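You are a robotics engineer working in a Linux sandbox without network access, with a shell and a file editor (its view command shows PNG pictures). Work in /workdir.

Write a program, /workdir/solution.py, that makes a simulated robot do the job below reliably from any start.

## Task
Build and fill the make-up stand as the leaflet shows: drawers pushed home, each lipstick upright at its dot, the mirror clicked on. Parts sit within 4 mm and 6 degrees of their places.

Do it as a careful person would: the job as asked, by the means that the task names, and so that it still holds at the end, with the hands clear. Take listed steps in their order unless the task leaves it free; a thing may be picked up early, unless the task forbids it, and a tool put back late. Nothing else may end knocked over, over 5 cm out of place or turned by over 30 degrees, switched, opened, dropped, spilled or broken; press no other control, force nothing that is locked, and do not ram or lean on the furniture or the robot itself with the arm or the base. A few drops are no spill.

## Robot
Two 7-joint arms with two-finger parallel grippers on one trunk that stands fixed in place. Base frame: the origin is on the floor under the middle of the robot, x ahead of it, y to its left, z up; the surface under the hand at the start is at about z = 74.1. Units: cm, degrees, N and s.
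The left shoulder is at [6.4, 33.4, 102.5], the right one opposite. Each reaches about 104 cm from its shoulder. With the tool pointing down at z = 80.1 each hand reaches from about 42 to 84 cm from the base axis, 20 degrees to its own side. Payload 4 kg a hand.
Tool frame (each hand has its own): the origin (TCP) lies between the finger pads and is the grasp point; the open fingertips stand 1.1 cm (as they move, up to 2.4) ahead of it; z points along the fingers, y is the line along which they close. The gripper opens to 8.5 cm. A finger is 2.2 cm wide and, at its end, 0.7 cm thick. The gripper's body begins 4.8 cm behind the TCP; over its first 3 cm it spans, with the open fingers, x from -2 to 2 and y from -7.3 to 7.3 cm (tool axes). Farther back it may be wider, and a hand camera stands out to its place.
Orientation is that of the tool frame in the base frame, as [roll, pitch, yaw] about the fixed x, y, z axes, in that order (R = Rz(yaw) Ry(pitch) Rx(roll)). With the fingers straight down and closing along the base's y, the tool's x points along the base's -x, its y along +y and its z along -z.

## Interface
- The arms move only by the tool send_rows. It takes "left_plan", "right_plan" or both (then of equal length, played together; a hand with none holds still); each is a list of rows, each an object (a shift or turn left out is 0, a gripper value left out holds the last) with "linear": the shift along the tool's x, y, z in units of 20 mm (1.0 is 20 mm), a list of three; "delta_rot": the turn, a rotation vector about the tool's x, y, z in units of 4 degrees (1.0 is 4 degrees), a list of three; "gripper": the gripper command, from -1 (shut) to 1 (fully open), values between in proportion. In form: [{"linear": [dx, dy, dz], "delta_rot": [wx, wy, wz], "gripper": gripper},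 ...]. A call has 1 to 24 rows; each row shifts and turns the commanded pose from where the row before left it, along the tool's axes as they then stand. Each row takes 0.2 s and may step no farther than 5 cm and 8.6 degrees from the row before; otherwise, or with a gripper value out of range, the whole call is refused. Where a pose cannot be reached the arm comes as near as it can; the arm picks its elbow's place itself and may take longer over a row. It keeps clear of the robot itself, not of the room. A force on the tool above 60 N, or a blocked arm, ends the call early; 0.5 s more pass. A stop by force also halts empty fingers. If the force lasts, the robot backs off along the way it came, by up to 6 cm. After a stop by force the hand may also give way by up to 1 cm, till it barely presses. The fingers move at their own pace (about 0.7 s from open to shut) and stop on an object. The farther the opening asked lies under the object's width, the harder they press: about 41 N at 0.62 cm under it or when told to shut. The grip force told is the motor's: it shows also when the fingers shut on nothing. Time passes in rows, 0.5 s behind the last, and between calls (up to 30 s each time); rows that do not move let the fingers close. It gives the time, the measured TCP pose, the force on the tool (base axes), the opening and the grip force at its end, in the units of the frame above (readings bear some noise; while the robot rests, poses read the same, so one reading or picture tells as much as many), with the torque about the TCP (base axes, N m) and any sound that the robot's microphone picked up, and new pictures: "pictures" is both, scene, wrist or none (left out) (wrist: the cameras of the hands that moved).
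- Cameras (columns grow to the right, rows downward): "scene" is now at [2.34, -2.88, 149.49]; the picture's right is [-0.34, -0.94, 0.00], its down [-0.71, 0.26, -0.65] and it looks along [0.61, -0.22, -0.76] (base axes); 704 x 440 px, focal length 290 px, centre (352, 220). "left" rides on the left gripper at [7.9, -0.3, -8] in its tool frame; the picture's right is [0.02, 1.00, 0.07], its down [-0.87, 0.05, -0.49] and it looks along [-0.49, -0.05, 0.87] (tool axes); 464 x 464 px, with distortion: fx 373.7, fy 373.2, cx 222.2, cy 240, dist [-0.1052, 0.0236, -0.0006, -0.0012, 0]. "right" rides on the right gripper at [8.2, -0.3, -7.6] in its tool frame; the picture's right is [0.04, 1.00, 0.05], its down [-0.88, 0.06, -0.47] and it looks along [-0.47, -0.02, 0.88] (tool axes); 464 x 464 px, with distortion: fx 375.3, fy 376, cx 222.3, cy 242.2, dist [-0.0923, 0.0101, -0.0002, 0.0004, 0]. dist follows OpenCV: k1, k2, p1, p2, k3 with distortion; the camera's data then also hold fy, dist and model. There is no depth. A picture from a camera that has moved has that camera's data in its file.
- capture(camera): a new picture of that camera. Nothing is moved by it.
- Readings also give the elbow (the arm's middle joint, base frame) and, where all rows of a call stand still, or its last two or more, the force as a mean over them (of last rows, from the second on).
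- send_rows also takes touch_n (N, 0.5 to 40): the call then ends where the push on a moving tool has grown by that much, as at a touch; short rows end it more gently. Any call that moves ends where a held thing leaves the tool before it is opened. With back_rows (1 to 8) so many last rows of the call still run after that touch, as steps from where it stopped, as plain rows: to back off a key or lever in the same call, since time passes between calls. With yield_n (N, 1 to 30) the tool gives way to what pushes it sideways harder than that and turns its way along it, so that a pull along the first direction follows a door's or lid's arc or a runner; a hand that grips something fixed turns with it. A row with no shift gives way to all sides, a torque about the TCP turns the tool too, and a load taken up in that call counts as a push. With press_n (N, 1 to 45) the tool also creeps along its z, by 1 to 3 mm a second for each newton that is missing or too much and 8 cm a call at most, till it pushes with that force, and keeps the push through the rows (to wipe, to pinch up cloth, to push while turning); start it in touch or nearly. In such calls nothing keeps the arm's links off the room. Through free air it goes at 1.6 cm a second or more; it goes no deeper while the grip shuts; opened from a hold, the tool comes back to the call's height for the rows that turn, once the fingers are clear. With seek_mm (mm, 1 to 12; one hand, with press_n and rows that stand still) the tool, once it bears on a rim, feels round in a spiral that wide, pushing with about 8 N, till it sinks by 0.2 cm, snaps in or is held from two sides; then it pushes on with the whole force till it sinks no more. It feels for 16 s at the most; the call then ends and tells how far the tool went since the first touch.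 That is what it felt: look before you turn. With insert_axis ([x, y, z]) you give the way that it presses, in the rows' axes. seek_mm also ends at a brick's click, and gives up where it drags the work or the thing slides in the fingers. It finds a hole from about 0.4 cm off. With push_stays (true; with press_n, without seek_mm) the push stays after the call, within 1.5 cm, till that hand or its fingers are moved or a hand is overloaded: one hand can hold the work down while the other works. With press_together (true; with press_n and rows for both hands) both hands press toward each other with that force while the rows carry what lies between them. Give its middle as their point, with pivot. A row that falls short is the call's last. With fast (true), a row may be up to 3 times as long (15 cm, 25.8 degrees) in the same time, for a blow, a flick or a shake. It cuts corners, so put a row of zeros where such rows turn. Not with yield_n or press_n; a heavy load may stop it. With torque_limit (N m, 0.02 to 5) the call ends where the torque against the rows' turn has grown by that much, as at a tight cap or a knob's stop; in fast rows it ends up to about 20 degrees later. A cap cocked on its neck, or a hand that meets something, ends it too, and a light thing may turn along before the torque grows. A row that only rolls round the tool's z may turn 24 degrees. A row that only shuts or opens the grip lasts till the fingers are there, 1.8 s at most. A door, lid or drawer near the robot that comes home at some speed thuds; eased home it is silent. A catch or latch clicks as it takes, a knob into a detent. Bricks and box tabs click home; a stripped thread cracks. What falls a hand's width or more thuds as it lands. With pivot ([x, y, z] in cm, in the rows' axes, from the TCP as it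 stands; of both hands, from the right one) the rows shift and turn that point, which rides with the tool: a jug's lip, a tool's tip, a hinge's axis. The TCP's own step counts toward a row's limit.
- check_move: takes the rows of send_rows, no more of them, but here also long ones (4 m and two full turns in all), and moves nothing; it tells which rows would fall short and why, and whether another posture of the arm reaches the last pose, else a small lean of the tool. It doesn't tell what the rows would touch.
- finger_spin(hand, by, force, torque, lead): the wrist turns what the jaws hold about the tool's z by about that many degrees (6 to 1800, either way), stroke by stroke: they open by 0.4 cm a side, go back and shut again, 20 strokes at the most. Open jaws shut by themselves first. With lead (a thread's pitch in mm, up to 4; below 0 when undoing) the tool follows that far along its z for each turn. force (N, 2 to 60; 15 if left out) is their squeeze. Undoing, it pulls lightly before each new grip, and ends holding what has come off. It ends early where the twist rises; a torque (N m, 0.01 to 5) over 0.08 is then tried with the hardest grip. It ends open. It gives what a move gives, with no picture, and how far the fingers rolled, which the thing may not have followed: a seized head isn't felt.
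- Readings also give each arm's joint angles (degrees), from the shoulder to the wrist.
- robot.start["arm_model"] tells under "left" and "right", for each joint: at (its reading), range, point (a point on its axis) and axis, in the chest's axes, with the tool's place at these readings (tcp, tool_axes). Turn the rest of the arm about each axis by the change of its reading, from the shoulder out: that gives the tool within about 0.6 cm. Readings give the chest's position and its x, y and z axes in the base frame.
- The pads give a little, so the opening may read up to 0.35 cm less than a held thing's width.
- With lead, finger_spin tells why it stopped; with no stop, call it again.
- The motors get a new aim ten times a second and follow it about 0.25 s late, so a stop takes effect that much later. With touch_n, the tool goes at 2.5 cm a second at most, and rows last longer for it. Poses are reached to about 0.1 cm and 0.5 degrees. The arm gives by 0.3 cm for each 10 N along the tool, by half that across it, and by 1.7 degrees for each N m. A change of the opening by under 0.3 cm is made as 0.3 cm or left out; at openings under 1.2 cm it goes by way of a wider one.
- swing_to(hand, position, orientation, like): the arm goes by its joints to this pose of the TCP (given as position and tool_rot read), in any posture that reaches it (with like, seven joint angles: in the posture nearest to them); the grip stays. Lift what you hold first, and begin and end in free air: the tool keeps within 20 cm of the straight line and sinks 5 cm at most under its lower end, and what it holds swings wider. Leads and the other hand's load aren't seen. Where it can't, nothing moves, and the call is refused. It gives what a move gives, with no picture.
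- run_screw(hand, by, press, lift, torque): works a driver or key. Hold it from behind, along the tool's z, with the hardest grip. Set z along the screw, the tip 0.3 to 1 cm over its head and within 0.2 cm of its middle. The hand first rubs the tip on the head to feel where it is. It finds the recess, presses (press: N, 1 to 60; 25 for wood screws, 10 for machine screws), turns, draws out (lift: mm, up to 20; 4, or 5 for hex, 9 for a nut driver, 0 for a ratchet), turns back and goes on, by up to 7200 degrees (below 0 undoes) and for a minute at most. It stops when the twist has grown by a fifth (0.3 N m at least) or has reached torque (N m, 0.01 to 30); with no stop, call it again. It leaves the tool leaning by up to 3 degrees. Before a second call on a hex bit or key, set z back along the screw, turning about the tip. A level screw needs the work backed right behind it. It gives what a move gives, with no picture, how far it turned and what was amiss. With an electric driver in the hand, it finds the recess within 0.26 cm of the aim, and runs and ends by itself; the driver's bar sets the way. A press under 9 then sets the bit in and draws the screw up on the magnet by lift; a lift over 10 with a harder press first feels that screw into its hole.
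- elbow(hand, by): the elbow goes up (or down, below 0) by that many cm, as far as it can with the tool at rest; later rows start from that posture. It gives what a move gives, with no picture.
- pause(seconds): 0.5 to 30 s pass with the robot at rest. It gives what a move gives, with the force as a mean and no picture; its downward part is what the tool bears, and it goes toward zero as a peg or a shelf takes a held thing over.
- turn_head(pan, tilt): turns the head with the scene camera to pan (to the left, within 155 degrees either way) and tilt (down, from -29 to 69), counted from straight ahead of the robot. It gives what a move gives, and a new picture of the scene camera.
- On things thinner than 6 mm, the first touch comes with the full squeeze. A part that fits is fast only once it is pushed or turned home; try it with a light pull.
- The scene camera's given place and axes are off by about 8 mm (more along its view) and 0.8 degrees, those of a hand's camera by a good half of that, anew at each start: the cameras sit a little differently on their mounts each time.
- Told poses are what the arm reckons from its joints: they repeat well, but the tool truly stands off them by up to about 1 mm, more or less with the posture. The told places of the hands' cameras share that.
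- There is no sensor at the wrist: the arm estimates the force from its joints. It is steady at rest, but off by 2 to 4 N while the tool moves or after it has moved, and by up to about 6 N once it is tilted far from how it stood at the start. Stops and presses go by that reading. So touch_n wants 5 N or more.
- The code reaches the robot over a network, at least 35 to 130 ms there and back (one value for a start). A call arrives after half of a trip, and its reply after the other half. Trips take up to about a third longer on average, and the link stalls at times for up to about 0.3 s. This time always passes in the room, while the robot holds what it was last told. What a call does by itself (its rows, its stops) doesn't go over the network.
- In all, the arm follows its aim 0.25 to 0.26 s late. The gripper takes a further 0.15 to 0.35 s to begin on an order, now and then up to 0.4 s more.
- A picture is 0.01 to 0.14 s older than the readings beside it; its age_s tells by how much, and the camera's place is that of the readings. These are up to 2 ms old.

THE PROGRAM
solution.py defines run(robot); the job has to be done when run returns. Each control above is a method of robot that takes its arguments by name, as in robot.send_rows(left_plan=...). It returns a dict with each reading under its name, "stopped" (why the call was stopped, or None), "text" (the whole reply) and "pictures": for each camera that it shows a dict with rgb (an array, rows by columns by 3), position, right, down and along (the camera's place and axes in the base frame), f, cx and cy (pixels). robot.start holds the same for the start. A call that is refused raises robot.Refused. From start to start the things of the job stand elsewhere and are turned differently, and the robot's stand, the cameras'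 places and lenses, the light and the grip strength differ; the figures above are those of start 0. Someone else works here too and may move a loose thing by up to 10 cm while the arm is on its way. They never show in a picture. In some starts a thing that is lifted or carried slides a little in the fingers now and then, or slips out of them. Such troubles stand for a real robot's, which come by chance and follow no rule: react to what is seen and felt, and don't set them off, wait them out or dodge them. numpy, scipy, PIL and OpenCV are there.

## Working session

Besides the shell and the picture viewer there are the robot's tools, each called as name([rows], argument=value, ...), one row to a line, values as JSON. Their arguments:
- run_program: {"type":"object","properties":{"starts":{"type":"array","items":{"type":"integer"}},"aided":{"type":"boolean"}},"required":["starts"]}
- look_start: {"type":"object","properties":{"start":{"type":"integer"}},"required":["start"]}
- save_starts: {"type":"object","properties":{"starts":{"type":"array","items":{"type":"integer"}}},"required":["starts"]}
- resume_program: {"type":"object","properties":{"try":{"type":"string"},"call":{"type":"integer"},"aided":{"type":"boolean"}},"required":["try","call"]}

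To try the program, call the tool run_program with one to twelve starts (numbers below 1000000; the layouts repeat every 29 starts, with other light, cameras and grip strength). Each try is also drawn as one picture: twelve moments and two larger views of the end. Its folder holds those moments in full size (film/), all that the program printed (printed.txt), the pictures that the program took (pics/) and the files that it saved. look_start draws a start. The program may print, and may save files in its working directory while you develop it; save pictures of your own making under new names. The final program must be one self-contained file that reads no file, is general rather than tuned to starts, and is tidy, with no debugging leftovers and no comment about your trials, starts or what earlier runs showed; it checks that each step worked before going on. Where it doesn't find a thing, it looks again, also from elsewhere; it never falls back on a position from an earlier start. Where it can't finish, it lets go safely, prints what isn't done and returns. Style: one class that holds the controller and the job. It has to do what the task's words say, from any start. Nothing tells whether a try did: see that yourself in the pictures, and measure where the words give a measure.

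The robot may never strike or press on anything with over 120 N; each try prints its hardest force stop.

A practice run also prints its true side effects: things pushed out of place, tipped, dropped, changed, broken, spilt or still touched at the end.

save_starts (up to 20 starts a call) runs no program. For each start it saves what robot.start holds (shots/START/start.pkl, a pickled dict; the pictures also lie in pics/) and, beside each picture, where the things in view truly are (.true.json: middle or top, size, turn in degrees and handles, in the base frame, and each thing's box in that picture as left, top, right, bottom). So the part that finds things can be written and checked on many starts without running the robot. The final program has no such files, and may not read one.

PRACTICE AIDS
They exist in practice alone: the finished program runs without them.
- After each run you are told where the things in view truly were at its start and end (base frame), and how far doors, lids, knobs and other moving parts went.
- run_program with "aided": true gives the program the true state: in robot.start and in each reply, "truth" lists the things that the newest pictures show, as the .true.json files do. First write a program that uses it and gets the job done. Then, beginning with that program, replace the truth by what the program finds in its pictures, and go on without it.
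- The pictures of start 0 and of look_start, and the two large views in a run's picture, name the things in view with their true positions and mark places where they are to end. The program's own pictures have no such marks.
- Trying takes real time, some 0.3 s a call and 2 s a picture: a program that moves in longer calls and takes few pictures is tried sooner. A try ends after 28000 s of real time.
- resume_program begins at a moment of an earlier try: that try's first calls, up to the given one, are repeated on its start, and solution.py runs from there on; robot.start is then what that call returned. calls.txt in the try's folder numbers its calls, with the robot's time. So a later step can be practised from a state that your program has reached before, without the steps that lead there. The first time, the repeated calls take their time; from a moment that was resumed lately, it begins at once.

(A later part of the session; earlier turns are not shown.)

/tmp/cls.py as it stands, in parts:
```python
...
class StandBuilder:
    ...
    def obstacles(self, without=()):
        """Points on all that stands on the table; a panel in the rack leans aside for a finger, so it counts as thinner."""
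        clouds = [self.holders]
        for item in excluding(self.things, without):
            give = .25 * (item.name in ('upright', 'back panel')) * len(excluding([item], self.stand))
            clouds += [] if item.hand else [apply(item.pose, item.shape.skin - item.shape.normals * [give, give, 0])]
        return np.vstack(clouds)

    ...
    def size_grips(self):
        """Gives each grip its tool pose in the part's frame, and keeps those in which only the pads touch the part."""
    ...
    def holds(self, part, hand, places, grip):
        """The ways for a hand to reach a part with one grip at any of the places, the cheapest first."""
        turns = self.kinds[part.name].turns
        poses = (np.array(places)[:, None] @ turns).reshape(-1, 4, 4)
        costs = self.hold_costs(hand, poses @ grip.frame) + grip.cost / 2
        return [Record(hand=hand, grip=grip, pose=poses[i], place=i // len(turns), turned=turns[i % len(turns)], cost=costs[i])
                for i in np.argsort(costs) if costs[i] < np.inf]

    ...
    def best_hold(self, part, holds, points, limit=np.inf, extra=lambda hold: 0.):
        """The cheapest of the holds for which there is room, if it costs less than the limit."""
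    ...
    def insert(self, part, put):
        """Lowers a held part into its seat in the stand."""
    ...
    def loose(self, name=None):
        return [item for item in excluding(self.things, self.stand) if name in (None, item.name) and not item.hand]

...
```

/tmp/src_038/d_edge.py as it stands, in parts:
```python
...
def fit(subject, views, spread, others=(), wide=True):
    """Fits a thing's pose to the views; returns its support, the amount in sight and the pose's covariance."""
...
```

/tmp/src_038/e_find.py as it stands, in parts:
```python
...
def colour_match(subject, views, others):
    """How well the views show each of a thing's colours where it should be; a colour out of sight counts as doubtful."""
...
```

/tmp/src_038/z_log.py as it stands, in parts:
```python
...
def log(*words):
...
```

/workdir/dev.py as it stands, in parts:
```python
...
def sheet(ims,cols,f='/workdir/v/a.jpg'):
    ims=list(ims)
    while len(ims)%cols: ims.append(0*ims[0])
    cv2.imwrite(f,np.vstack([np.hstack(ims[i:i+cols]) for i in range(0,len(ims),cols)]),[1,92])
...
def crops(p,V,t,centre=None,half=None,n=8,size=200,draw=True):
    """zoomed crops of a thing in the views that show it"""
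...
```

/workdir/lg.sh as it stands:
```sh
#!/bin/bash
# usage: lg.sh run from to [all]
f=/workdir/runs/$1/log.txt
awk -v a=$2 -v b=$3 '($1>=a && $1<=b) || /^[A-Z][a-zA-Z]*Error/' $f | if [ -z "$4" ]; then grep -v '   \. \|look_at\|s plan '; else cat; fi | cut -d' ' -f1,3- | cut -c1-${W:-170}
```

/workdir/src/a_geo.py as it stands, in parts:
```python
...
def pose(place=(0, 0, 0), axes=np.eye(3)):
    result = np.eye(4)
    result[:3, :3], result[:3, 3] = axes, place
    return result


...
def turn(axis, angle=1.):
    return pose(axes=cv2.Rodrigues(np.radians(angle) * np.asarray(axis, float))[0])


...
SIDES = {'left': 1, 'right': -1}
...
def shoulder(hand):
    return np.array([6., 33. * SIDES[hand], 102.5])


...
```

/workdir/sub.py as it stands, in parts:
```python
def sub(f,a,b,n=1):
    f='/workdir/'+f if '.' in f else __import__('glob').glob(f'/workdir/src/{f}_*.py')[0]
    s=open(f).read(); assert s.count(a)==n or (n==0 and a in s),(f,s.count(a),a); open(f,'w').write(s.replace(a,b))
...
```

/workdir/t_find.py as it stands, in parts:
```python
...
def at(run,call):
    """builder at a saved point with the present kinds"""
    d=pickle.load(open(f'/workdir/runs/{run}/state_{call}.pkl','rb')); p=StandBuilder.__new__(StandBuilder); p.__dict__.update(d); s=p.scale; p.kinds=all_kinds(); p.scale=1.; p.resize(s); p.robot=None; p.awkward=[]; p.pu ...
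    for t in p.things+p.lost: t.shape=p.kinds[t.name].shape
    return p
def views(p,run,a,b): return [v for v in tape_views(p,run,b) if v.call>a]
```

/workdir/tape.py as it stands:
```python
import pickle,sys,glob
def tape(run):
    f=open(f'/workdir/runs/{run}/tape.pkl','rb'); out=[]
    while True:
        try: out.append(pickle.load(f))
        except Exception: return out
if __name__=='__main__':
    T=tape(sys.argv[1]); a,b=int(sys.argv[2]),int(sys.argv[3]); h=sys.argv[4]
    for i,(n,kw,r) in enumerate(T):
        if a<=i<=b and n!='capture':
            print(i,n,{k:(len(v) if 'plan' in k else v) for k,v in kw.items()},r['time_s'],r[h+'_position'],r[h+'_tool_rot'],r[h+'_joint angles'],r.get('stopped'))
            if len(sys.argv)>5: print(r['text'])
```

```bash
cd /workdir && cat src/z_log.py dry.py; sleep 420; cat /tmp/dry.out
```

```text
# ---------------------------------------------------------------- development only
import pickle, time, os, traceback
np.set_printoptions(precision=2, suppress=True, linewidth=200)
LOG = Record(file=None, t0=time.time(), calls=0, shots=0, talk=False)


def log(*words):
    def text(w):
        if isinstance(w, (float, np.floating)): return f'{w:.2f}'
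        if isinstance(w, np.ndarray) and w.shape == (4, 4): return text(np.r_[w[:3, 3], Rotation.from_matrix(w[:3, :3]).as_euler('xyz', degrees=True).round(1)])
        if isinstance(w, np.ndarray): return '[' + ' '.join(f'{x:g}' for x in (w.ravel().round(2) + 0.)) + ']'
        return str(w)
    print(f'{LOG.calls} {time.time() - LOG.t0:.0f}s', *map(text, words), file=LOG.file, flush=True)


def log_play(self, paths, opening, options):
    if LOG.file:
        for h in paths:
            t = self.tool(h)
            log('   .', h[0], len(paths[h]), t[:3, 3], 'err', t[:3, 3] - self.aims[h][:3, 3], apart(t, self.aims[h])[1], 'F', np.array(self.state[h + '_wrist_force']),
                'open', self.opening(h), options or '', (self.state['stopped'] or '').replace('; the commanded pose is now the measured one', '').replace('the force on the tool changed by as much as was asked', 'touch'), *[l for l in self.state['text'].split('\n') if 'sound' in l or 'heard' in l or 'click' in l or 'thud' in l])


def log_survey(self, views):
    if LOG.file:
        pickle.dump({k: v for k, v in self.__dict__.items() if k not in ('robot', 'troubles')}, open('world.pkl', 'wb'))


def log_plan(plan, part, tag='plan'):
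    if LOG.file or LOG.talk:
        log(tag, part.name, *([w for h in (plan.take, plan.put) for w in (h.hand, h.grip.point, h.grip.lean, h.cost, h.opening)] + ['meet', plan.meeting and plan.meeting.offered, 'cost', plan.cost] if plan else [None]))


def log_point(self, *words):
    if LOG.file:
        pickle.dump({k: v for k, v in self.__dict__.items() if k not in ('robot', 'troubles')}, open(f'state_{LOG.calls}.pkl', 'wb')); log('POINT', *words)


def log_drop(self, part):
    wanted = eval(open('/workdir/drops.txt').read()).get(os.getcwd().split('_start')[-1], {})
    key = part.name.split()[-1] if 'lipstick' in part.name else part.name.split()[0]
    if key in wanted and key not in self.__dict__.setdefault('dropped', []) and part.place:
        self.dropped.append(key); hand = part.hand; rise, side, tilt = wanted[key]
        way = unit((self.base.pose[:3, 3] - self.aims[hand][:3, 3]) * [1, 1, 0])
        self.move(hand, shift(z=rise) @ self.aims[hand], pose(side * way + rise * Z) @ self.aims[hand] @ turn(X, tilt))
        self.set_opening(hand, self.opening(hand) + 1.5); self.set_opening(hand, 0); log('DROPPED', part.name, self.where(part))


def overlay(view, all_seen, k=2):
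    im = cv2.resize((255 * (view.rgb[:, :, ::-1] / 255) ** .8).astype(np.uint8), None, fx=k, fy=k, interpolation=cv2.INTER_CUBIC)
    for s in all_seen:
        if s.view is view:
            match(s, 1.)
            for p, o, w in zip(s.pixels, s.offsets, s.strength):
                cv2.circle(im, tuple(np.rint(((p + .5) * k - .5) * 8).astype(int).tolist()), 9, (0, 255, 0) if abs(o) < 1.2 and w > .4 else (0, 0, 255), -1, cv2.LINE_AA, 3)
    return im


def log_fit(self, tag, views, items):
    if LOG.file and views:
        os.makedirs('fits', exist_ok=True)
        seen = sightings(views, items, self.things)
        cv2.imwrite(f'fit_{LOG.calls:04d}_{tag}.jpg', np.hstack([overlay(v, seen) for v in views]), [1, 88])
        light = [Record(**{**v.__dict__, 'smooth': None, 'tones': None, 'rgb': cv2.imencode('.png', v.rgb)[1], 'hands': [(h.hand, 2 * abs(h.shape.points[:, 1]).min()) for h in v.hands]}) for v in views]
        every = self.things + excluding(items, self.things)
        with open('fits.pkl', 'ab') as f:
            pickle.dump(dict(call=LOG.calls, tag=tag, views=light, scale=self.scale, height=self.height, items=[[t is i for t in every].index(True) for i in items],
                             things=[(t.name, t.pose, t.hand, t.sunk) for t in every]), f)


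class Recorder:
    def __init__(self, robot):
        self.robot, self.start, self.Refused = robot, robot.start, robot.Refused
        self.file = open('tape.pkl', 'wb'); self.keep('start', {}, robot.start)

    def keep(self, name, kw, reply):
        reply = dict(reply, pictures={k: dict(p, rgb=cv2.imencode('.png', p['rgb'])[1]) for k, p in (reply.get('pictures') or {}).items()})
        pickle.dump((name, kw, reply), self.file); self.file.flush()

    def __getattr__(self, name):
        def call(**kw):
            reply = getattr(self.robot, name)(**kw); LOG.calls += 1; self.keep(name, kw, reply)
            return reply
        return call
import sys,os; os.environ['OMP_NUM_THREADS']=os.environ['OPENBLAS_NUM_THREADS']='1'
import dev
from dev import *
class Dry(StandBuilder):
    def picture(self,hand):
        return Record(told=self.tool(hand)@self.mounts[hand].told,name=hand)
    def lower(self,*a): r=super().lower(*a); self.state["stopped"]="touch"; return r
    def approach(self,part,hold): b=part.pose; super().approach(part,hold); part.pose=b; return True
    def measure(self,views,items,spreads,*a,**k):
        for t in items:
            if not t.hand and getattr(t,'place',None) and t.name!='drawer':
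                S=min(seat_of(t.place)@self.kinds[t.name].turns,key=lambda f:apart(f,t.pose)[1])
                if apart(S,t.pose)[0]<.5: t.pose=S
        if len(views)<2 and len(items)>1: self.blind.append(items[0].name)
        return [1.]*len(items)
    def grasp(self,part,hold): self.w=hold.grip.width; super().grasp(part,hold); self.w=0; self.grasps+=1
    def best_guess(self,*a): pass
    def read_dots(self): self.dots_read=True
    def inspect_stand(self,*a): pass
class Fake:
    class Refused(Exception): pass
    def __init__(self,p): self.p=p; self.rows=0
    def check_move(self,**kw): return dict(text='')
    def elbow(self,**kw): return self.p.state
    def send_rows(self,**kw):
        p=self.p; s=dict(p.state,stopped=None,text='',heard='snap'); LOG.calls+=1
        for h in SIDES:
            if h+'_plan' in kw:
                T=p.tool(h)
                for r in kw[h+'_plan']:
                    st=np.r_[np.array(r['linear'])*2,np.array(r['delta_rot'])*4]; assert norm(st[:3])<5 and norm(st[3:])<8.6,st
                    T=nudged(T,st); self.rows+=1
                    if 'gripper' in r: s[h+'_opening']=max((r['gripper']+1)/2*8.5,p.w if r['gripper']==-1 else 0)
                s[h+'_position']=T[:3,3]; s[h+'_tool_rot']=Rotation.from_matrix(T[:3,:3]).as_euler('xyz',degrees=True); s[h+'_joint angles']=posture(h,[T])[0]
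        return s
def one(i):
    LOG.file=open(f'/workdir/w/dry{i}.txt','w'); LOG.calls=0; LOG.t0=t0=time.time(); dev.log_point=lambda s,*w: log('POINT',*w); dev.log_play=lambda *a:0; dev.sightings=lambda *a:0; dev.support=lambda *a:(1,99)
    p=ready(f'/workdir/w/{i}.pkl'); p.__class__=Dry; p.robot=Fake(p); p.w=0; p.grasps=0; p.blind=[]; p.state=dict(p.state)
    for h,side in SIDES.items():
        p.parks[h]=shift(44,side*max(44,side*p.base.pose[1,3]+42),108)@FINGERS_DOWN; T=p.aims[h]=p.parks[h].copy()
        p.state.update({h+'_position':T[:3,3],h+'_tool_rot':Rotation.from_matrix(T[:3,:3]).as_euler('xyz',degrees=True),h+'_joint angles':posture(h,[T])[0]})
    p.bounds=ConvexHull(np.vstack([p.obstacles()]+[(shoulder(h),p.parks[h][:3,3]) for h in SIDES])[:,:2]).equations
    err=''
    try: p.work()
    except Exception as e: err=repr(e)+' in '+'>'.join(f.name for f in traceback.extract_tb(e.__traceback__)[2:]); log(traceback.format_exc()); pickle.dump({k:v for k,v in p.__dict__.items() if k!='robot'},open(f'/workdir/w/fail{i}.pkl','wb'))
    L=open(LOG.file.name).read().split('\n'); C=[l.split() for l in L if 'CHOSEN' in l]
    hard=[f"{w[3]}{float(w[-1]):.0f}{'' if w[-3]=='None' else 'H'}" for w in C if float(w[-1])>24]
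    faults=[round(float(l.split()[5]),1) for l in L if 'travel fault' in l and float(l.split()[5])>4]
    return f"{i}: {len(p.stand)-1}/19 grasps {p.grasps} drags {sum('DRAG' in l for l in L)} rows {p.robot.rows} {time.time()-t0:.0f}s {' '.join(hard)} faults {faults} {'blind '+str(p.blind) if p.blind else ''} {err}"
if __name__=='__main__':
    import multiprocessing as mp
    ids=sys.argv[1:] or sorted((os.path.basename(f)[:-4] for f in glob.glob('/workdir/w/[0-9]*.pkl')),key=int)
    with mp.Pool(2) as P:
        for r in P.imap(one,ids): print(r,flush=True)
0: 19/19 grasps 21 drags 1 rows 2828 35s  faults []  
1: 19/19 grasps 23 drags 1 rows 3155 37s drawer36H faults []  
2: 19/19 grasps 20 drags 1 rows 2956 42s  faults []  
3: 19/19 grasps 22 drags 1 rows 3004 36s  faults []  
4: 19/19 grasps 24 drags 1 rows 3358 40s drawer35H drawer39H faults []  
5: 19/19 grasps 20 drags 1 rows 2692 33s deck27 faults [5.3]  
6: 19/19 grasps 20 drags 1 rows 2820 30s  faults []  
7: 19/19 grasps 23 drags 1 rows 3046 36s  faults []  
8: 19/19 grasps 20 drags 1 rows 2813 41s drawer34 faults []  
9: 19/19 grasps 22 drags 1 rows 3378 43s deck44H drawer43 faults []  
10: 19/19 grasps 20 drags 0 rows 2790 31s back28H faults []  
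11: 19/19 grasps 22 drags 1 rows 3176 41s drawer36 faults []  
12: 19/19 grasps 22 drags 2 rows 3182 34s  faults []  
13: 19/19 grasps 21 drags 1 rows 3342 34s drawer35 faults []  
14: 19/19 grasps 20 drags 1 rows 2826 36s  faults []  
15: 19/19 grasps 21 drags 1 rows 2810 32s drawer25 faults [] blind ['powder brush'] 
16: 19/19 grasps 21 drags 1 rows 3057 33s  faults []  
18: 19/19 grasps 20 drags 1 rows 2674 38s  faults []  
20: 19/19 grasps 20 drags 1 rows 2619 33s  faults [6.5]  
21: 19/19 grasps 21 drags 1 rows 2906 38s deck54H faults [5.1]  
24: 19/19 grasps 19 drags 0 rows 2842 32s  faults []  
25: 19/19 grasps 19 drags 0 rows 2749 30s  faults []  
26: 19/19 grasps 20 drags 1 rows 2970 41s deck27 faults []  
```

```bash
cd /workdir && cat t_find.py sub.py mis.sh; grep -n "MISHAP\|REFOUND\|DROPPED" runs/038_start29/log.txt runs/038_start32/log.txt | cut -c1-220; ls runs/038_start29/state_* runs/038_start32/state_* | sort -V | awk 'NR%1==0' | tr '\n' ' ' | sed 's#runs/038_##g'
```

```text
import dev
from dev import *
def at(run,call):
    """builder at a saved point with the present kinds"""
    d=pickle.load(open(f'/workdir/runs/{run}/state_{call}.pkl','rb')); p=StandBuilder.__new__(StandBuilder); p.__dict__.update(d); s=p.scale; p.kinds=all_kinds(); p.scale=1.; p.resize(s); p.robot=None; p.awkward=[]; p.pushes=[]
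    for t in p.things+p.lost: t.shape=p.kinds[t.name].shape
    return p
def views(p,run,a,b): return [v for v in tape_views(p,run,b) if v.call>a]
def sub(f,a,b,n=1):
    f='/workdir/'+f if '.' in f else __import__('glob').glob(f'/workdir/src/{f}_*.py')[0]
    s=open(f).read(); assert s.count(a)==n or (n==0 and a in s),(f,s.count(a),a); open(f,'w').write(s.replace(a,b))
def redef(f,name,text):
    """replace a function or method by name"""
    import re,glob
    f=glob.glob(f'/workdir/src/{f}_*.py')[0]; L=open(f).read().split('\n')
    i=[k for k,l in enumerate(L) if re.match(r'( {4})?def '+name+r'\(',l)]; assert len(i)==1,(name,i); i=i[0]
    ind=len(L[i])-len(L[i].lstrip()); j=i+1
    while j<len(L) and (not L[j].strip() or len(L[j])-len(L[j].lstrip())>ind): j+=1
    while not L[j-1].strip(): j-=1
    new=text.strip('\n').split('\n') if text.strip() else []
    if not new:
        while j<len(L) and not L[j].strip(): j+=1
    open(f,'w').write('\n'.join(L[:i]+new+L[j:]))
#!/bin/bash
# usage: mis.sh run [before] [after]
W=${W:-190} ./lg.sh $1 0 99999 | awk '!($2=="still" && $(NF-7)>.55)' | grep -v 'POINT' | grep -B${2:-3} -A${3:-3} 'MISHAP' | sed 's/work>advance>//; s/carry_out>//'
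runs/038_start29/log.txt:107:115 211s MISHAP the post is nowhere to be seen work>survey>find
runs/038_start29/log.txt:494:480 796s DROPPED onyx lipstick [53.93 -28.23 83.28 15.2 0.3 0.1]
runs/038_start29/log.txt:495:480 796s MISHAP the onyx lipstick has slipped out of the fingers work>advance>carry_out>fetch>lift>check_held
runs/038_start29/log.txt:546:529 842s REFOUND onyx lipstick [51.62 -27.73 75.01 90.1 0 79.4]
runs/038_start29/log.txt:554:538 851s REFOUND coral lipstick [64.67 -24.09 75 89.5 0 83.6]
runs/038_start29/log.txt:706:666 1022s MISHAP no hand can bring the coral lipstick to its place work>advance>plan_step
runs/038_start29/log.txt:748:698 1054s MISHAP no hand can bring the coral lipstick to its place work>advance>plan_step
runs/038_start29/log.txt:790:730 1086s MISHAP no hand can bring the coral lipstick to its place work>advance>plan_step
runs/038_start29/log.txt:832:762 1118s MISHAP no hand can bring the coral lipstick to its place work>advance>plan_step
runs/038_start32/log.txt:382:348 618s DROPPED plum lipstick [63.46 -41.02 84.2 14.3 -0.1 -75.1]
runs/038_start32/log.txt:383:348 618s MISHAP the plum lipstick has slipped out of the fingers work>advance>carry_out>fetch>lift>check_held
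runs/038_start32/log.txt:457:427 707s REFOUND plum lipstick [81.03 -51.03 74.86 89 0 150.5]
runs/038_start32/log.txt:466:437 717s REFOUND coral lipstick [69.29 -28.41 74.87 89.7 -0.6 -164.2]
runs/038_start32/log.txt:611:559 889s MISHAP no hand can bring the plum lipstick to its place work>advance>plan_step
runs/038_start32/log.txt:653:592 922s MISHAP no hand can bring the plum lipstick to its place work>advance>plan_step
runs/038_start32/log.txt:695:625 957s MISHAP no hand can bring the plum lipstick to its place work>advance>plan_step
runs/038_start32/log.txt:737:657 990s MISHAP no hand can bring the plum lipstick to its place work>advance>plan_step
start29/state_115.pkl start29/state_165.pkl start29/state_195.pkl start29/state_220.pkl start29/state_238.pkl start29/state_266.pkl start29/state_294.pkl start29/state_328.pkl start29/state_356.pkl start29/state_363.pkl start29/state_391.pkl start29/state_414.pkl start29/state_440.pkl start29/state_469.pkl start29/state_480.pkl start29/state_538.pkl start29/state_564.pkl start29/state_589.pkl start29/state_612.pkl start29/state_640.pkl start29/state_666.pkl start29/state_698.pkl start29/state_730.pkl start29/state_762.pkl start32/state_46.pkl start32/state_70.pkl start32/state_89.pkl start32/state_111.pkl start32/state_127.pkl start32/state_151.pkl start32/state_179.pkl start32/state_207.pkl start32/state_236.pkl start32/state_243.pkl start32/state_268.pkl start32/state_293.pkl start32/state_317.pkl start32/state_337.pkl start32/state_348.pkl start32/state_437.pkl start32/state_465.pkl start32/state_489.pkl start32/state_509.pkl start32/state_535.pkl start32/state_559.pkl start32/state_592.pkl start32/state_625.pkl start32/state_657.pkl 
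```

```bash
cd /workdir && python - <<'E'
from sub import *
sub('t_find.py',"    for t in p.things+p.lost","    p.__dict__.setdefault('bounds',ConvexHull(np.vstack([p.obstacles()]+[(shoulder(h),p.parks[h][:3,3]) for h in SIDES])[:,:2]).equations)\n    for t in p.things+p.lost")
E
cat dev.py | head -80; cat > /tmp/t1.py <<'E'
import sys; sys.path.insert(0,'/workdir')
from t_find import *
for run,call,name in (('038_start29',666,'coral lipstick'),('038_start32',559,'plum lipstick')):
    p=at(run,call); p.size_grips(); part=p.loose(name)[0]; pts=p.obstacles([part])
    log(run,part.pose,'base',p.base.pose)
    for t in p.loose(): log('   ',t.name,t.pose)
    for hand in SIDES:
        for g in p.kinds[name].grips:
            H=p.holds(part,hand,[part.pose],g); b=p.best_hold(part,H,pts)
            if b: log(hand,g.point,g.lean,g.reach,len(H),b.cost,b.opening,(b.pose@g.frame))
E
python /tmp/t1.py
```

```text
import glob,pickle,time,sys
for _f in sorted(glob.glob('/workdir/src/[a-e]_*.py')): exec(compile(open(_f).read(),_f,'exec'))
open('/tmp/cls.py','w').write(''.join(open(f).read() for f in sorted(glob.glob('/workdir/src/[f-m]_*.py'))))
for _f in ('/tmp/cls.py','/workdir/src/z_log.py'): exec(compile(open(_f).read(),_f,'exec'))
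def wire(im,view,body,F,k=1,col=(0,255,255)):
    C=camera_of(view)
    for P in apply(F,body.corners):
        if apply(inverse(C),P)[:,2].min()>1: cv2.polylines(im,[cv2.convexHull((project(view,C,P)*k).astype(np.int32))],True,col,1,cv2.LINE_AA)
def sheet(ims,cols,f='/workdir/v/a.jpg'):
    ims=list(ims)
    while len(ims)%cols: ims.append(0*ims[0])
    cv2.imwrite(f,np.vstack([np.hstack(ims[i:i+cols]) for i in range(0,len(ims),cols)]),[1,92])
def ray(v,u):
    K=np.array([[v.focal[0],0,v.centre[0]],[0,v.focal[1],v.centre[1]],[0,0,1]])
    x=cv2.undistortPoints(np.array([[u]],float),K,np.array(v.lens,float))[0,0];C=camera_of(v);return C[:3,3],unit(C[:3,:3]@np.r_[x,1])
def plan_map(p,extra=()):
    im=cv2.cvtColor(np.uint8(p.table*110),8)
    def put(P,col):
        c=np.clip(np.rint((P[:,:2]-GRID_ORIGIN)/CELL).astype(int),0,np.array(GRID_CELLS)-1); im[c[:,0],c[:,1]]=col
    put(p.holders,(0,0,255))
    for t in p.things: put(apply(p.where(t),t.shape.skin),{'post':(0,255,0),'mirror':(255,0,255)}.get(t.name,(0,255,255)))
    for P,col in extra: put(P,col)
    return im[::-1,::-1].copy()
from tape import tape
class Replay:
    """plays back a recorded run; raises EOFError where the calls differ"""
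    class Refused(Exception): pass
    def __init__(self,run):
        self.T=tape(run); self.i=0; self.start=self.dec(self.T[0][2])
    def dec(self,r): return dict(r,pictures={k:dict(p,rgb=cv2.imdecode(p['rgb'],1)) for k,p in r['pictures'].items()})
    def __getattr__(self,name):
        def call(**kw):
            self.i+=1; LOG.calls=self.i
            if self.i>=len(self.T) or self.T[self.i][0]!=name: raise EOFError((self.i,name))
            return self.dec(self.T[self.i][2])
        return call
def tape_views(p,run,upto=9999):
    """all views of a run, made for builder p"""
    R=Replay(run); out=[]; keep=p.state,p.robot; p.robot=R
    for i,(n,kw,r) in enumerate(R.T[:upto+1]):
        if n=='capture': R.i=i-1; v=p.picture(kw['camera']); v.call=i; out.append(v)
        else: p.state=r
    p.state,p.robot=keep; return out
def world(run):
    R=Replay(run); p=StandBuilder(R); p.__dict__.update(pickle.load(open(glob.glob(f'/workdir/runs/{run}*/world.pkl')[0],'rb'))); return p
def old_world(i):
    import vt
    D=vt.survey(i,'010' if i in (9,25) else '011'); p=StandBuilder(Record(start=D[0])); p.__dict__.update(pickle.load(open(f'/workdir/w/{i}.pkl','rb'))); V=[]
    for s in D[1:]:
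        p.state=s; p.robot.capture=lambda camera: p.state; V+=[p.picture(h) for h in SIDES]
    return p,V
def crops(p,V,t,centre=None,half=None,n=8,size=200,draw=True):
    """zoomed crops of a thing in the views that show it"""
    c=apply(placed(t,V[0]),t.shape.centre if centre is None else centre); half=half or t.shape.radius*1.1; out=[]
    for v in sorted(V,key=lambda v:norm(v.told[:3,3]-c)):
        if t.hand: c=apply(placed(t,v),t.shape.centre if centre is None else centre)
        C=camera_of(v,t)
        if inside(v,project(v,C,c)) and visible(v,c[None],[])[0] or t.hand:
            u=project(v,C,c); r=half*v.focal[0]/norm(C[:3,3]-c); k=size/2/r
            M=np.array([[k,0,size/2-k*u[0]],[0,k,size/2-k*u[1]]]); im=cv2.warpAffine(np.uint8(255*(v.rgb[:,:,::-1]/255)**.8),M,(size,size),flags=cv2.INTER_CUBIC)
            for s in sightings([v],[t],p.things) if draw else ():
                match(s,1.)
                for q,o,w in zip(s.pixels,s.offsets,s.strength): cv2.circle(im,tuple(np.rint((M@np.r_[q,1])*8).astype(int).tolist()),8,(0,255,0) if abs(o)<1.2 and w>.4 else (0,0,255),-1,cv2.LINE_AA,3)
            out.append(im)
    return (out+[np.zeros((size,size,3),np.uint8)]*n)[:n]
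def offline(i,run):
    p=StandBuilder(Replay(run)); p.__dict__.update(pickle.load(open(f'/workdir/w/{i}.pkl','rb'))); return p,tape_views(p,run,60)
def ready(f):
    """a builder from a saved world, with the present kinds, as after the survey"""
    d=pickle.load(open(f,'rb')); p=StandBuilder.__new__(StandBuilder); p.__dict__.update(d); s=p.scale; p.kinds=all_kinds(); p.scale=1.; p.resize(s)
    p.things=[t for t in p.things if t]
    for t in p.things: t.shape=p.kinds[t.name].shape
    p.holders=p.holders[KDTree([item.pose[:2, 3] for item in p.things if p.kinds[item.name].stance[2, 3]]).query(p.holders[:,:2])[0] < 6]
    p.stand=[]; p.pushes=[]; p.awkward=[]; p.way=p.plan=None; p.lost=[]; p.heard=''; p.dots_read=False
    for t in p.things: t.stays=False; t.place=None
    if 'margins' not in d:
        patch=cv2.fillConvexPoly(0*p.table,cv2.convexHull(np.int32(cells_of(p.obstacles(p.loose('leaflet')))).T[:,::-1].copy()),1); p.margins=CELL*cv2.distanceTransform(patch|p.table&cv2.dilate(patch,np.ones((70,70))),cv2.DIST_L2,3)
    p.size_grips(); p.stand=[p.base]; p.places=[]; p.lay_out_places(); p.settled=False; return p
def draw_plan(p,way=(),k=3.2):
    im=np.zeros((int(75*k),int(150*k),3),np.uint8); px=lambda P:np.int32(np.c_[(80-P[:,1])*k,(105-P[:,0])*k])
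0 1s 038_start29 [64.67 -24.09 75 89.5 0 83.6] base [53.33 -13.89 74.07 -0.3 0.1 -171.6]
0 1s     leaflet [87.21 3.11 74.58 -29.6 -0.1 -95.8]
0 1s     powder brush [44.66 -36.06 74.5 0 0.2 0]
0 1s     powder brush [44.37 -44.69 74.51 0.2 0.3 0]
0 1s     shadow brush [44.5 -40.39 74.56 -0.1 0.4 0]
0 1s     shadow brush [44 -55.25 74.55 0.2 -0.1 0]
0 1s     post [44.27 -48.96 74.44 0.3 -0.3 14.5]
0 1s     mirror [48.12 17.83 74.83 0.2 0.5 72.9]
0 1s     coral lipstick [64.67 -24.09 75 89.5 0 83.6]
0 1s right [0 0 5.3] -90 0.75 7 16.80 4.20 [69.71 -24.65 76.73 180 -0.5 -6.4]
0 1s right [0 0 5.3] 90 0.75 6 26.60 4.20 [69.71 -24.65 76.73 -180 0.5 173.6]
0 2s 038_start32 [81.03 -51.03 74.86 89 0 150.5] base [57.44 6.08 74.13 0 0.1 -100.3]
0 2s     leaflet [91.36 22.99 74.16 -29.5 0.5 -94.6]
0 2s     powder brush [51.59 -12.09 74.39 -0.1 0.2 0]
0 2s     powder brush [50.46 -20.65 74.35 -0.1 0.5 0]
0 2s     shadow brush [49.13 -31.18 74.45 -0.6 0.2 0]
0 2s     shadow brush [49.91 -24.98 74.41 -0.4 0.6 0]
0 2s     post [51.08 -16.39 74.28 0 0.1 52.8]
0 2s     mirror [51.46 38.83 74.73 0.1 0.4 145.7]
0 2s     plum lipstick [81.03 -51.03 74.86 89 0 150.5]
```

```bash
cd /workdir && grep "likeliest post" runs/038_start29/log.txt | cut -c1-120; grep -h "likeliest post" runs/03[5-8]*/log.txt | awk '{print $5}' | sort -n | tr '\n' ' '; cat src/e_find.py
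```

```text
51 139s likeliest post 0.26 19 [43.96 -49.37 74.47]
56 151s likeliest post 0.27 19 [44.21 -49.1 74.54]
60 157s likeliest post 0.24 19 [44.27 -49.19 74.52]
80 175s likeliest post 0.34 19 [104.75 38.39 74.53]
86 183s likeliest post 0.30 19 [104.81 38.35 74.5]
108 202s likeliest post 0.31 19 [100.98 -75.81 74.52]
154 279s likeliest post 0.37 19 [44.14 -49.07 74.5]
161 291s likeliest post 0.30 19 [44.14 -49.2 74.43]
165 297s likeliest post 0.48 19 [44.2 -49 74.43]
0.24 0.24 0.26 0.26 0.27 0.30 0.30 0.31 0.32 0.32 0.34 0.36 0.37 0.37 0.40 0.41 0.43 0.43 0.43 0.45 0.48 0.48 0.49 0.52 0.52 0.55 0.55 0.56 0.56 0.57 0.61 0.62 0.64 

# ---------------------------------------------------------------- finding things by their colours
# A colour is told against the table's: log ratios of red to green and of green to blue, and log brightness.

COLOURS = {  # name: (middle, spread)
    'table': ((0, 0, -.1), (.07, .08, .25)), 'white': ((.03, .05, .45), (.08, .1, .17)),
    'dark': ((.28, .22, -.6), (.13, .12, .35)), 'pale': ((.2, .45, .42), (.12, .14, .2)),
    'wood': ((.25, .52, 0), (.14, .22, .5)), 'brass': ((.25, .62, -.3), (.15, .27, .5)),
    'gleam': ((.26, .7, -.3), (.15, .27, .5)), 'ebony': ((.19, .15, -1.22), (.14, .15, .3)),
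    'pink': ((.42, .01, .15), (.14, .09, .35)), 'sable': ((.3, .23, -.26), (.1, .1, .3)),
    'cream': ((.14, .21, .22), (.1, .1, .3)), 'teal': ((-.7, .03, -.55), (.3, .14, .35)),
    'ruby': ((1.22, -.15, 0), (.33, .24, .35)), 'rose': ((.48, -.17, .18), (.14, .1, .35)),
    'coral': ((.61, .49, .25), (.15, .2, .3)), 'plum': ((.49, -.57, -.32), (.2, .2, .35)),
    'cocoa': ((.43, .26, -.49), (.14, .13, .3)), 'onyx': ((.04, .02, -1.15), (.14, .14, .3))}
CELL = .4
GRID_ORIGIN, GRID_CELLS = np.array([20., -90.]), (248, 464)


def cells_of(points):
    return tuple(np.clip(np.rint((points[:, :2] - GRID_ORIGIN) / CELL), 0, np.array(GRID_CELLS) - 1).astype(int).T)


def table_colour(views, height):
    """The commonest colour that one camera sees at the table's height, as log RGB."""
    points = np.stack(np.meshgrid(np.arange(50., 90), np.arange(-45., 50), height), -1).reshape(-1, 3)
    logs = np.log(4 + np.vstack([sample(view.smooth, project(view, camera_of(view), points))[visible(view, points, [])]
                                 for view in views]))
    hues = logs - logs.mean(1, keepdims=True)
    alike = max((norm(hues - hue, axis=1) < .05 for hue in hues[::len(hues) // 200 + 1]), key=np.sum)
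    return hues[alike].mean(0) + np.median(logs[alike].mean(1))


def uncovered(view, things):
    """A mask of the pixels that show neither a hand nor one of the things."""
    mask, camera = np.ones(view.smooth.shape[:2], np.uint8), camera_of(view)
    for blocker in list(things) + view.hands:
        corners = apply(placed(blocker, view), blocker.shape.corners)
        for pixels in project(view, camera, corners[apply(inverse(camera), corners)[..., 2].min(1) > 1]):
            cv2.fillConvexPoly(mask, cv2.convexHull(np.clip(pixels, -3000, 3000).astype(np.int32)), 0)
    return cv2.erode(mask, np.ones((3, 3)))


def tones(view):
    """A view's colours against the table's, with the fall of the light over the picture taken out."""
    if view.tones is None:
        red, green, blue = cv2.split(np.log(view.smooth + 4) - view.mount.table.astype(np.float32))
        level = np.maximum(np.maximum(red, green), blue)
        bare = (np.hypot(red - green, green - blue) < .1) * (abs(level) < .8) * uncovered(view, [])
        sums = cv2.GaussianBlur(cv2.resize(np.dstack([bare * level, bare]), (29, 29), interpolation=cv2.INTER_AREA), (0, 0), 3)
        level -= cv2.resize(sums[..., 0] / (sums[..., 1] + .03), level.shape[::-1])
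        view.tones = np.dstack([red - green, green - blue, level])
    return view.tones


def likeness(values, colour):
    """How surely each of the tones is that colour, rather than the table's, a rival's or some other."""
    def closeness(name):
        middle, spread = np.float32(COLOURS[name])
        return np.exp(-.5 * np.minimum((values - middle) ** 2 @ spread ** -2, 50))

    rivals = SHADES if colour in SHADES else ('gleam', 'dark') if colour == 'gleam' else (colour,)
    return closeness(colour) / (sum(map(closeness, rivals)) + closeness('table') + .02)


def layer_maker(views, known, height, area=1, doubt=.6):
    """Returns a function that maps, over an area of the table, where all views show a colour at a height above it."""
    masks = [uncovered(view, known) for view in views]
    knots = GRID_ORIGIN + CELL * (8 * np.stack(np.indices(np.array(GRID_CELLS) // 8), -1) + 3.5)

    @functools.lru_cache(maxsize=None)
    def pictures(colour):
        return [np.dstack([np.uint8(255 * likeness(tones(view), colour)) * mask, 255 * mask])
                for view, mask in zip(views, masks)]

    @functools.lru_cache(maxsize=None)
    def layer(colour, z):
        points = np.dstack([knots, np.full(knots.shape[:2], height + z)])
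        grids = [np.clip(project(view, camera_of(view), points), -9999, 9999).astype(np.float32) for view in views]
        sums = sum(np.float32(cv2.remap(picture, cv2.resize(grid, GRID_CELLS[::-1]), None, cv2.INTER_LINEAR))
                   for grid, picture in zip(grids, pictures(colour)))
        return area * sums[..., 0] / (sums[..., 1] + 255 * doubt)

    return layer


def table_area(views, height):
    """The cells that lie on the table top."""
    bare = np.uint8(layer_maker(views, [], height, doubt=.05)('table', 0) > .42)
    bare = cv2.morphologyEx(bare, cv2.MORPH_OPEN, np.ones((7, 7)))
    count, labels, stats, _ = cv2.connectedComponentsWithStats(bare)
    patches = [label for label in range(1, count) if stats[label, cv2.CC_STAT_AREA] > .15 * bare.sum()]
    return cv2.fillConvexPoly(0 * bare, cv2.convexHull(cv2.findNonZero(np.uint8(np.isin(labels, patches)))), 1)


def spread_out(points, count):
    """So many of the points that lie far from each other."""
    chosen, distances = [], np.full(len(points), np.inf)
    for _ in range(min(count, len(points))):
        chosen.append(distances.argmax())
        distances = np.minimum(distances, norm(points - points[chosen[-1]], axis=1))
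    return points[chosen]


def marks_of(body, stance, sunk):
    """Weighted points at which a shape so standing shows each of its colours, and points beside it where it doesn't."""
    points, normals = apply(stance, body.skin), body.normals @ stance[:3, :3].T
    looks = np.select([(body.colours == 'wood') & (normals[:, 2] > .7), body.colours == 'brass'], ['pale', 'gleam'], body.colours)
    usable = (looks != '') & (body.skin[:, 2] >= sunk) & (normals[:, 2] > np.where(np.isin(looks, ('wood', 'white')), .4, -.4))
    colours, counts = np.unique(looks[usable], return_counts=True)
    marks = []
    for colour, share in zip(colours, np.sqrt(counts) / np.sqrt(counts).sum()):
        own = usable & (looks == colour)
        beside = np.vstack([points[own] + apply(turn(Z, angle), X) for angle in range(0, 360, 45)])
        beside = beside[KDTree(points[own, :2]).query(beside[:, :2])[0] > .9]
        for places, weight in (((points - .2 * normals)[own], share), (beside, -.8 * share)):
            places = spread_out(places, int(40 * share) + 1)
            marks += [Record(place=place, colour=colour, weight=np.float32(weight / len(places))) for place in places]
    return marks


def proposals(marks, period, layer, area):
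    """Yields the level poses in an area at which the marks are met best, each with its score."""
    places = np.array([mark.place for mark in marks])
    rows, columns = np.nonzero(area)
    corner = np.array([rows.min(), columns.min()])
    area = area[corner[0]:rows.max() + 1, corner[1]:columns.max() + 1]
    yaws = np.arange(0, period, min(15., 45 / norm(places[:, :2], axis=1).max()))
    scores = np.zeros((len(yaws),) + area.shape, np.float32)
    turns = np.array([turn(Z, yaw)[:2, :3] for yaw in yaws])
    for mark in marks:
        padded = mark.weight * np.pad(layer(mark.colour, round(mark.place[2] / .7) * .7), 90)
        for score, (i, j) in zip(scores, np.rint(turns @ mark.place / CELL).astype(int) + corner + 90):
            score += padded[i:i + area.shape[0], j:j + area.shape[1]]
    scores *= area
    while True:
        k, i, j = np.unravel_index(scores.argmax(), scores.shape)
        yield scores[k, i, j], shift(*(GRID_ORIGIN + CELL * (corner + (i, j)))) @ turn(Z, yaws[k])
        scores[abs(wrapped(yaws - yaws[k], period)) < 25, max(i - 4, 0):i + 5, max(j - 4, 0):j + 5] = 0


def colour_match(subject, views, others):
    """How well the views show each of a thing's colours where it should be; a colour out of sight counts as doubtful."""
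    body = subject.shape
    _, labels, counts = np.unique(body.colours, return_inverse=True, return_counts=True)
    picks = np.flatnonzero(~np.isin(body.colours, ('', 'white')) & (body.skin[:, 2] >= subject.sunk)
                           & (np.random.default_rng(0).random(len(labels)) < 250 / counts[labels]))
    found = {colour: [.2] for colour in body.colours[picks]}
    for view in views if found else ():
        frame, camera = placed(subject, view), camera_of(view, subject)
        points = apply(frame, body.skin[picks])
        seen = (body.normals[picks] @ frame[:3, :3].T * unit(camera[:3, 3] - points)).sum(1) > .3
        seen &= visible(view, points, [subject] + excluding(others, [subject]), subject)
        for colour in set(body.colours[picks][seen]):
            pixels = project(view, camera, points[seen & (body.colours[picks] == colour)])
            found[colour].extend(likeness(sample(tones(view), pixels), colour))
    return np.prod([np.mean(values) ** (1 / len(found)) for values in found.values()]) if found else .72
```

```bash
cd /workdir && cat > /tmp/t1.py <<'E'
import sys; sys.path.insert(0,'/workdir')
from t_find import *
p=at('038_start29',115); V=views(p,'038_start29',0,60); q=at('038_start29',165); t=q.loose('post')[0]; t.shape=p.kinds['post'].shape
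P=t.pose
for a in range(0,90,15):
    t.pose=P@turn(Z,a)
    r=fit(t,V,np.array([.3,.3,.15,.5,.5,3]),p.things,wide=False); log(a,r.support,r.amount,colour_match(t,V,p.things),t.pose)
t.pose=P
sheet(crops(p,V,t,n=8,size=240),4)
E
python /tmp/t1.py; cat src/d_edge.py | sed -n 60,217p
```

```text
60 1s 0 0.73 214.81 0.59 [44.24 -48.98 74.47 0.4 -0.1 13.3]
60 1s 15 0.68 217.92 0.56 [44.19 -49.05 74.49 0 0.3 21.4]
60 1s 30 0.50 216.90 0.53 [44.17 -48.98 74.49 0.6 0 41.1]
60 1s 45 0.48 213.74 0.54 [44.28 -48.97 74.36 0 -0.5 61.2]
60 1s 60 0.53 235.40 0.52 [44.32 -49.02 74.4 -0.4 -0.2 76.1]
60 1s 75 0.75 208.57 0.48 [44.23 -49.03 74.46 0 0 96.4]

def visible(view, points, things, subject=None):
    camera = camera_of(view, subject)
    seen = inside(view, project(view, camera, points))
    if seen.any():
        blockers = [(item, -.04) for item in things] + [(hand, .12) for hand in view.hands if hand is not subject]
        seen[seen] = unhidden(camera[:3, 3], points[seen], [(item.shape, placed(item, view), m) for item, m in blockers])
    return seen


def sighting(view, subject, others):
    """The edge points of a thing that a view should show."""
    body, frame = subject.shape, placed(subject, view)
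    to_eye = apply(inverse(frame), camera_of(view, subject)[:3, 3]) - body.points
    level = to_eye * [1, 1, 0]
    lean = np.minimum(abs(body.radii) / (norm(level, axis=1) + 1e-9), 1)[:, None]
    points = (body.points + abs(body.radii)[:, None] * lean * unit(level)
              + body.radii[:, None] * np.sqrt(1 - lean ** 2) * np.cross(Z, unit(level)))
    pixels_per_cm = view.focal[0] / norm(to_eye, axis=1)
    widths = (body.faces @ unit(to_eye)[:, :, None])[..., 0].min(1) * pixels_per_cm
    crease = widths > 0
    spacing = EDGE_STEP * pixels_per_cm * norm(np.cross(body.tangents, unit(to_eye)), axis=1)
    keep = ~(crease & (widths < 3)) & (lean[:, 0] < .7) & ((points[:, 2] > subject.sunk) | (subject.sunk == 0))
    keep &= visible(view, apply(frame, points), [subject] + excluding(others, [subject]), subject)
    weights = np.where(crease, .5, 1) * np.minimum(spacing / 4, 1)
    return Record(view=view, subject=subject, points=points[keep], tangents=body.tangents[keep], weights=weights[keep])


def sightings(views, subjects, others=()):
    found = [sighting(view, subject, others) for view in views for subject in subjects]
    return [seen for seen in found if len(seen.points) > 3]


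def riding(seen, carrier):
    """A sighting as a part of another thing, to which its subject is fixed."""
    seat = inverse(carrier.pose) @ seen.subject.pose
    return Record(view=seen.view, subject=carrier, points=apply(seat, seen.points), tangents=seen.tangents @ seat[:3, :3].T,
                  weights=seen.weights)


def finger_sightings(views):
    return [sighting(view, view.hands[0], ()) for view in views]


def scan(seen, reach):
    """Samples how strong the picture's edges are across each edge point, in half pixels to either side."""
    view = seen.view
    frame, camera = placed(seen.subject, view), camera_of(view, seen.subject)
    seen.world = apply(frame, seen.points)
    pixels = project(view, camera, seen.world + .01 * np.array([0 * X, X, Y, Z])[:, None])
    seen.pixels, slopes = pixels[0], (pixels[1:] - pixels[0]) / .01
    along = unit(np.einsum('ink,ni->nk', slopes, seen.tangents @ frame[:3, :3].T))
    seen.across = along[:, ::-1] * [1, -1]
    seen.gain = np.einsum('ink,nk->ni', slopes, seen.across)
    steps = np.arange(-2 * reach - 1, 2 * reach + 2) / 2
    track = seen.pixels[:, None] + steps[:, None] * seen.across[:, None]
    colours = sum(sample(view.smooth, track + side * along[:, None]) for side in (-1.3, 0, 1.3)) / 3
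    seen.contrast = cv2.GaussianBlur(norm(colours[:, 2:] - colours[:, :-2], axis=2), (5, 1), .9)


def match(seen, tolerance):
    """Finds the offset, in pixels, from each edge point to the picture's edge that suits it best."""
    reach = int(2.5 * tolerance + 2)
    scan(seen, reach)
    before, here, after = seen.contrast[:, :-2], seen.contrast[:, 1:-1], seen.contrast[:, 2:]
    peak = (here >= before) & (here > after)
    offsets = (np.arange(1 - 2 * reach, 2 * reach) + (before - after) / np.minimum(2 * (before + after) - 4 * here, -1e-6)) / 2
    strength = peak * here ** 2 / (here ** 2 + 6. ** 2)
    best = (strength * here ** .3 * np.exp(-.5 * np.minimum((offsets / tolerance) ** 2, 50))).argmax(1)[:, None]
    seen.strength = np.take_along_axis(strength, best, 1)[:, 0]
    seen.offsets = np.take_along_axis(offsets * peak, best, 1)[:, 0]


def leverage(seen, frame):
    """Pixels that each edge point moves for a step of the given frame."""
    moments = np.cross(seen.world - frame[:3, 3], seen.gain)
    return np.c_[seen.gain @ frame[:3, :3], np.radians(moments) @ frame[:3, :3]]


def normal_equations(all_seen, free, tolerance, extra=None, extras=0):
    """Least-squares terms of the matched edges; free lists (record, spread of its six steps, expected pose)."""
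    slots = {id(record): 6 * i + np.arange(6) for i, (record, _, _) in enumerate(free)}
    prior = np.r_[np.concatenate([np.maximum(spread, 1e-4) for _, spread, _ in free]) ** -2, np.ones(extras)]
    matrix = np.diag(prior)
    vector = prior * np.r_[np.concatenate([difference(r.pose, expected) for r, _, expected in free]), np.zeros(extras)]
    for seen in all_seen:
        match(seen, tolerance)
        view, subject = seen.view, seen.subject
        by_camera = -leverage(seen, camera_of(view, subject))
        movers = [(subject, leverage(seen, placed(subject, view))), (view.mount, by_camera)]
        movers += [(view.error, by_camera)] if subject.hand != view.name else []
        blocks = [(slots[id(record)], block) for record, block in movers if id(record) in slots]
        blocks += [(6 * len(free) + np.arange(extras), extra(seen))] if extras else []
        columns, jacobian = np.concatenate([b[0] for b in blocks]), np.hstack([b[1] for b in blocks])
        weights = seen.weights * seen.strength / (1 + (seen.offsets / tolerance) ** 2) ** 2 / tolerance ** 2
        matrix[np.ix_(columns, columns)] += jacobian.T * weights @ jacobian
        vector[columns] += jacobian.T @ (weights * seen.offsets)
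    return matrix, vector


def adjust(all_seen, free, tolerances=(2.5, 1.5, 1., .8, .8), extra=None, extras=0):
    """Moves the free poses until the edges agree; returns the last step and its covariance."""
    for tolerance in tolerances:
        matrix, vector = normal_equations(all_seen, free, tolerance, extra, extras)
        step = np.linalg.solve(matrix, vector)
        for i, (record, _, _) in enumerate(free):
            record.pose = nudged(record.pose, step[6 * i:])
    return step, np.linalg.inv(matrix)


def search(all_seen, record, spread, moves):
    """Moves a pose to where most edges are met, anywhere within its spread; moves gives the pixels per step."""
    if not all_seen:
        return
    spread, rows = np.asarray(spread, float), []
    for seen in all_seen:
        scan(seen, 1)
    typical = np.concatenate([norm(moves(seen) * spread, axis=1) for seen in all_seen])
    reach, stride = int(np.clip(3 * np.percentile(typical, 90), 4, 70)), 1 + len(typical) // 350
    for seen in all_seen:
        scan(seen, reach)
        rows.append(np.c_[moves(seen), seen.weights[:, None] * seen.contrast / (seen.contrast + 15)][::stride])
    rows = np.vstack(rows).astype(np.float32)
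    levers, profiles = rows[:, :6], np.pad(rows[:, 6:], ((0, 0), (1, 1)))
    starts = np.arange(len(rows)) * profiles.shape[1] + 2 * reach + 1
    random = np.random.default_rng(0)
    best = np.zeros((1, 6))
    for width, count in ((1.1, 4000), (.35, 2000), (.15, 1500), (.06, 1000)):
        blurred = cv2.GaussianBlur(profiles, (0, 1), max(.25 * width * np.median(typical), .6), sigmaY=.01).ravel()
        steps = np.vstack([best, best[np.arange(count) % len(best)] + width * random.normal(size=(count, 6))])
        offsets = np.rint((2 * steps * spread).astype(np.float32) @ levers.T).astype(np.int32)
        scores = blurred[starts + np.clip(offsets, -2 * reach - 1, 2 * reach + 1)].sum(1)
        scores *= 1 - .004 * (steps ** 2 @ (spread > 0))
        best = steps[np.argsort(-scores)[:count // 60]]
    record.pose = nudged(record.pose, best[0] * spread)


def support(all_seen):
    """How well the pictures show the expected edges, those along each axis counting alike, and how much should be in sight."""
    met, total = np.zeros((2, 3))
    for seen in all_seen:
        match(seen, 1.)
        weights = seen.weights[:, None] * seen.tangents ** 2
        met += seen.strength * np.exp(-.5 * (seen.offsets / 1.2) ** 2) @ weights
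        total += weights.sum(0)
    return np.cbrt(np.prod((met + 6 * met.sum() / max(total.sum(), 1e-9)) / (total + 6))), total.sum()


def fit(subject, views, spread, others=(), wide=True):
    """Fits a thing's pose to the views; returns its support, the amount in sight and the pose's covariance."""
    free = [(subject, np.asarray(spread, float), subject.pose)]
    all_seen = sightings(views, [subject], others)
    if wide and all_seen:
        search(all_seen, subject, spread, lambda seen: leverage(seen, placed(subject, seen.view)))
        adjust(all_seen, free, (2.,))
        all_seen = sightings(views, [subject], others)
    _, covariance = adjust(all_seen, free, (1.5, 1., .8, .8))
    return Record(covariance=covariance, **dict(zip(('support', 'amount'), support(all_seen))))
```

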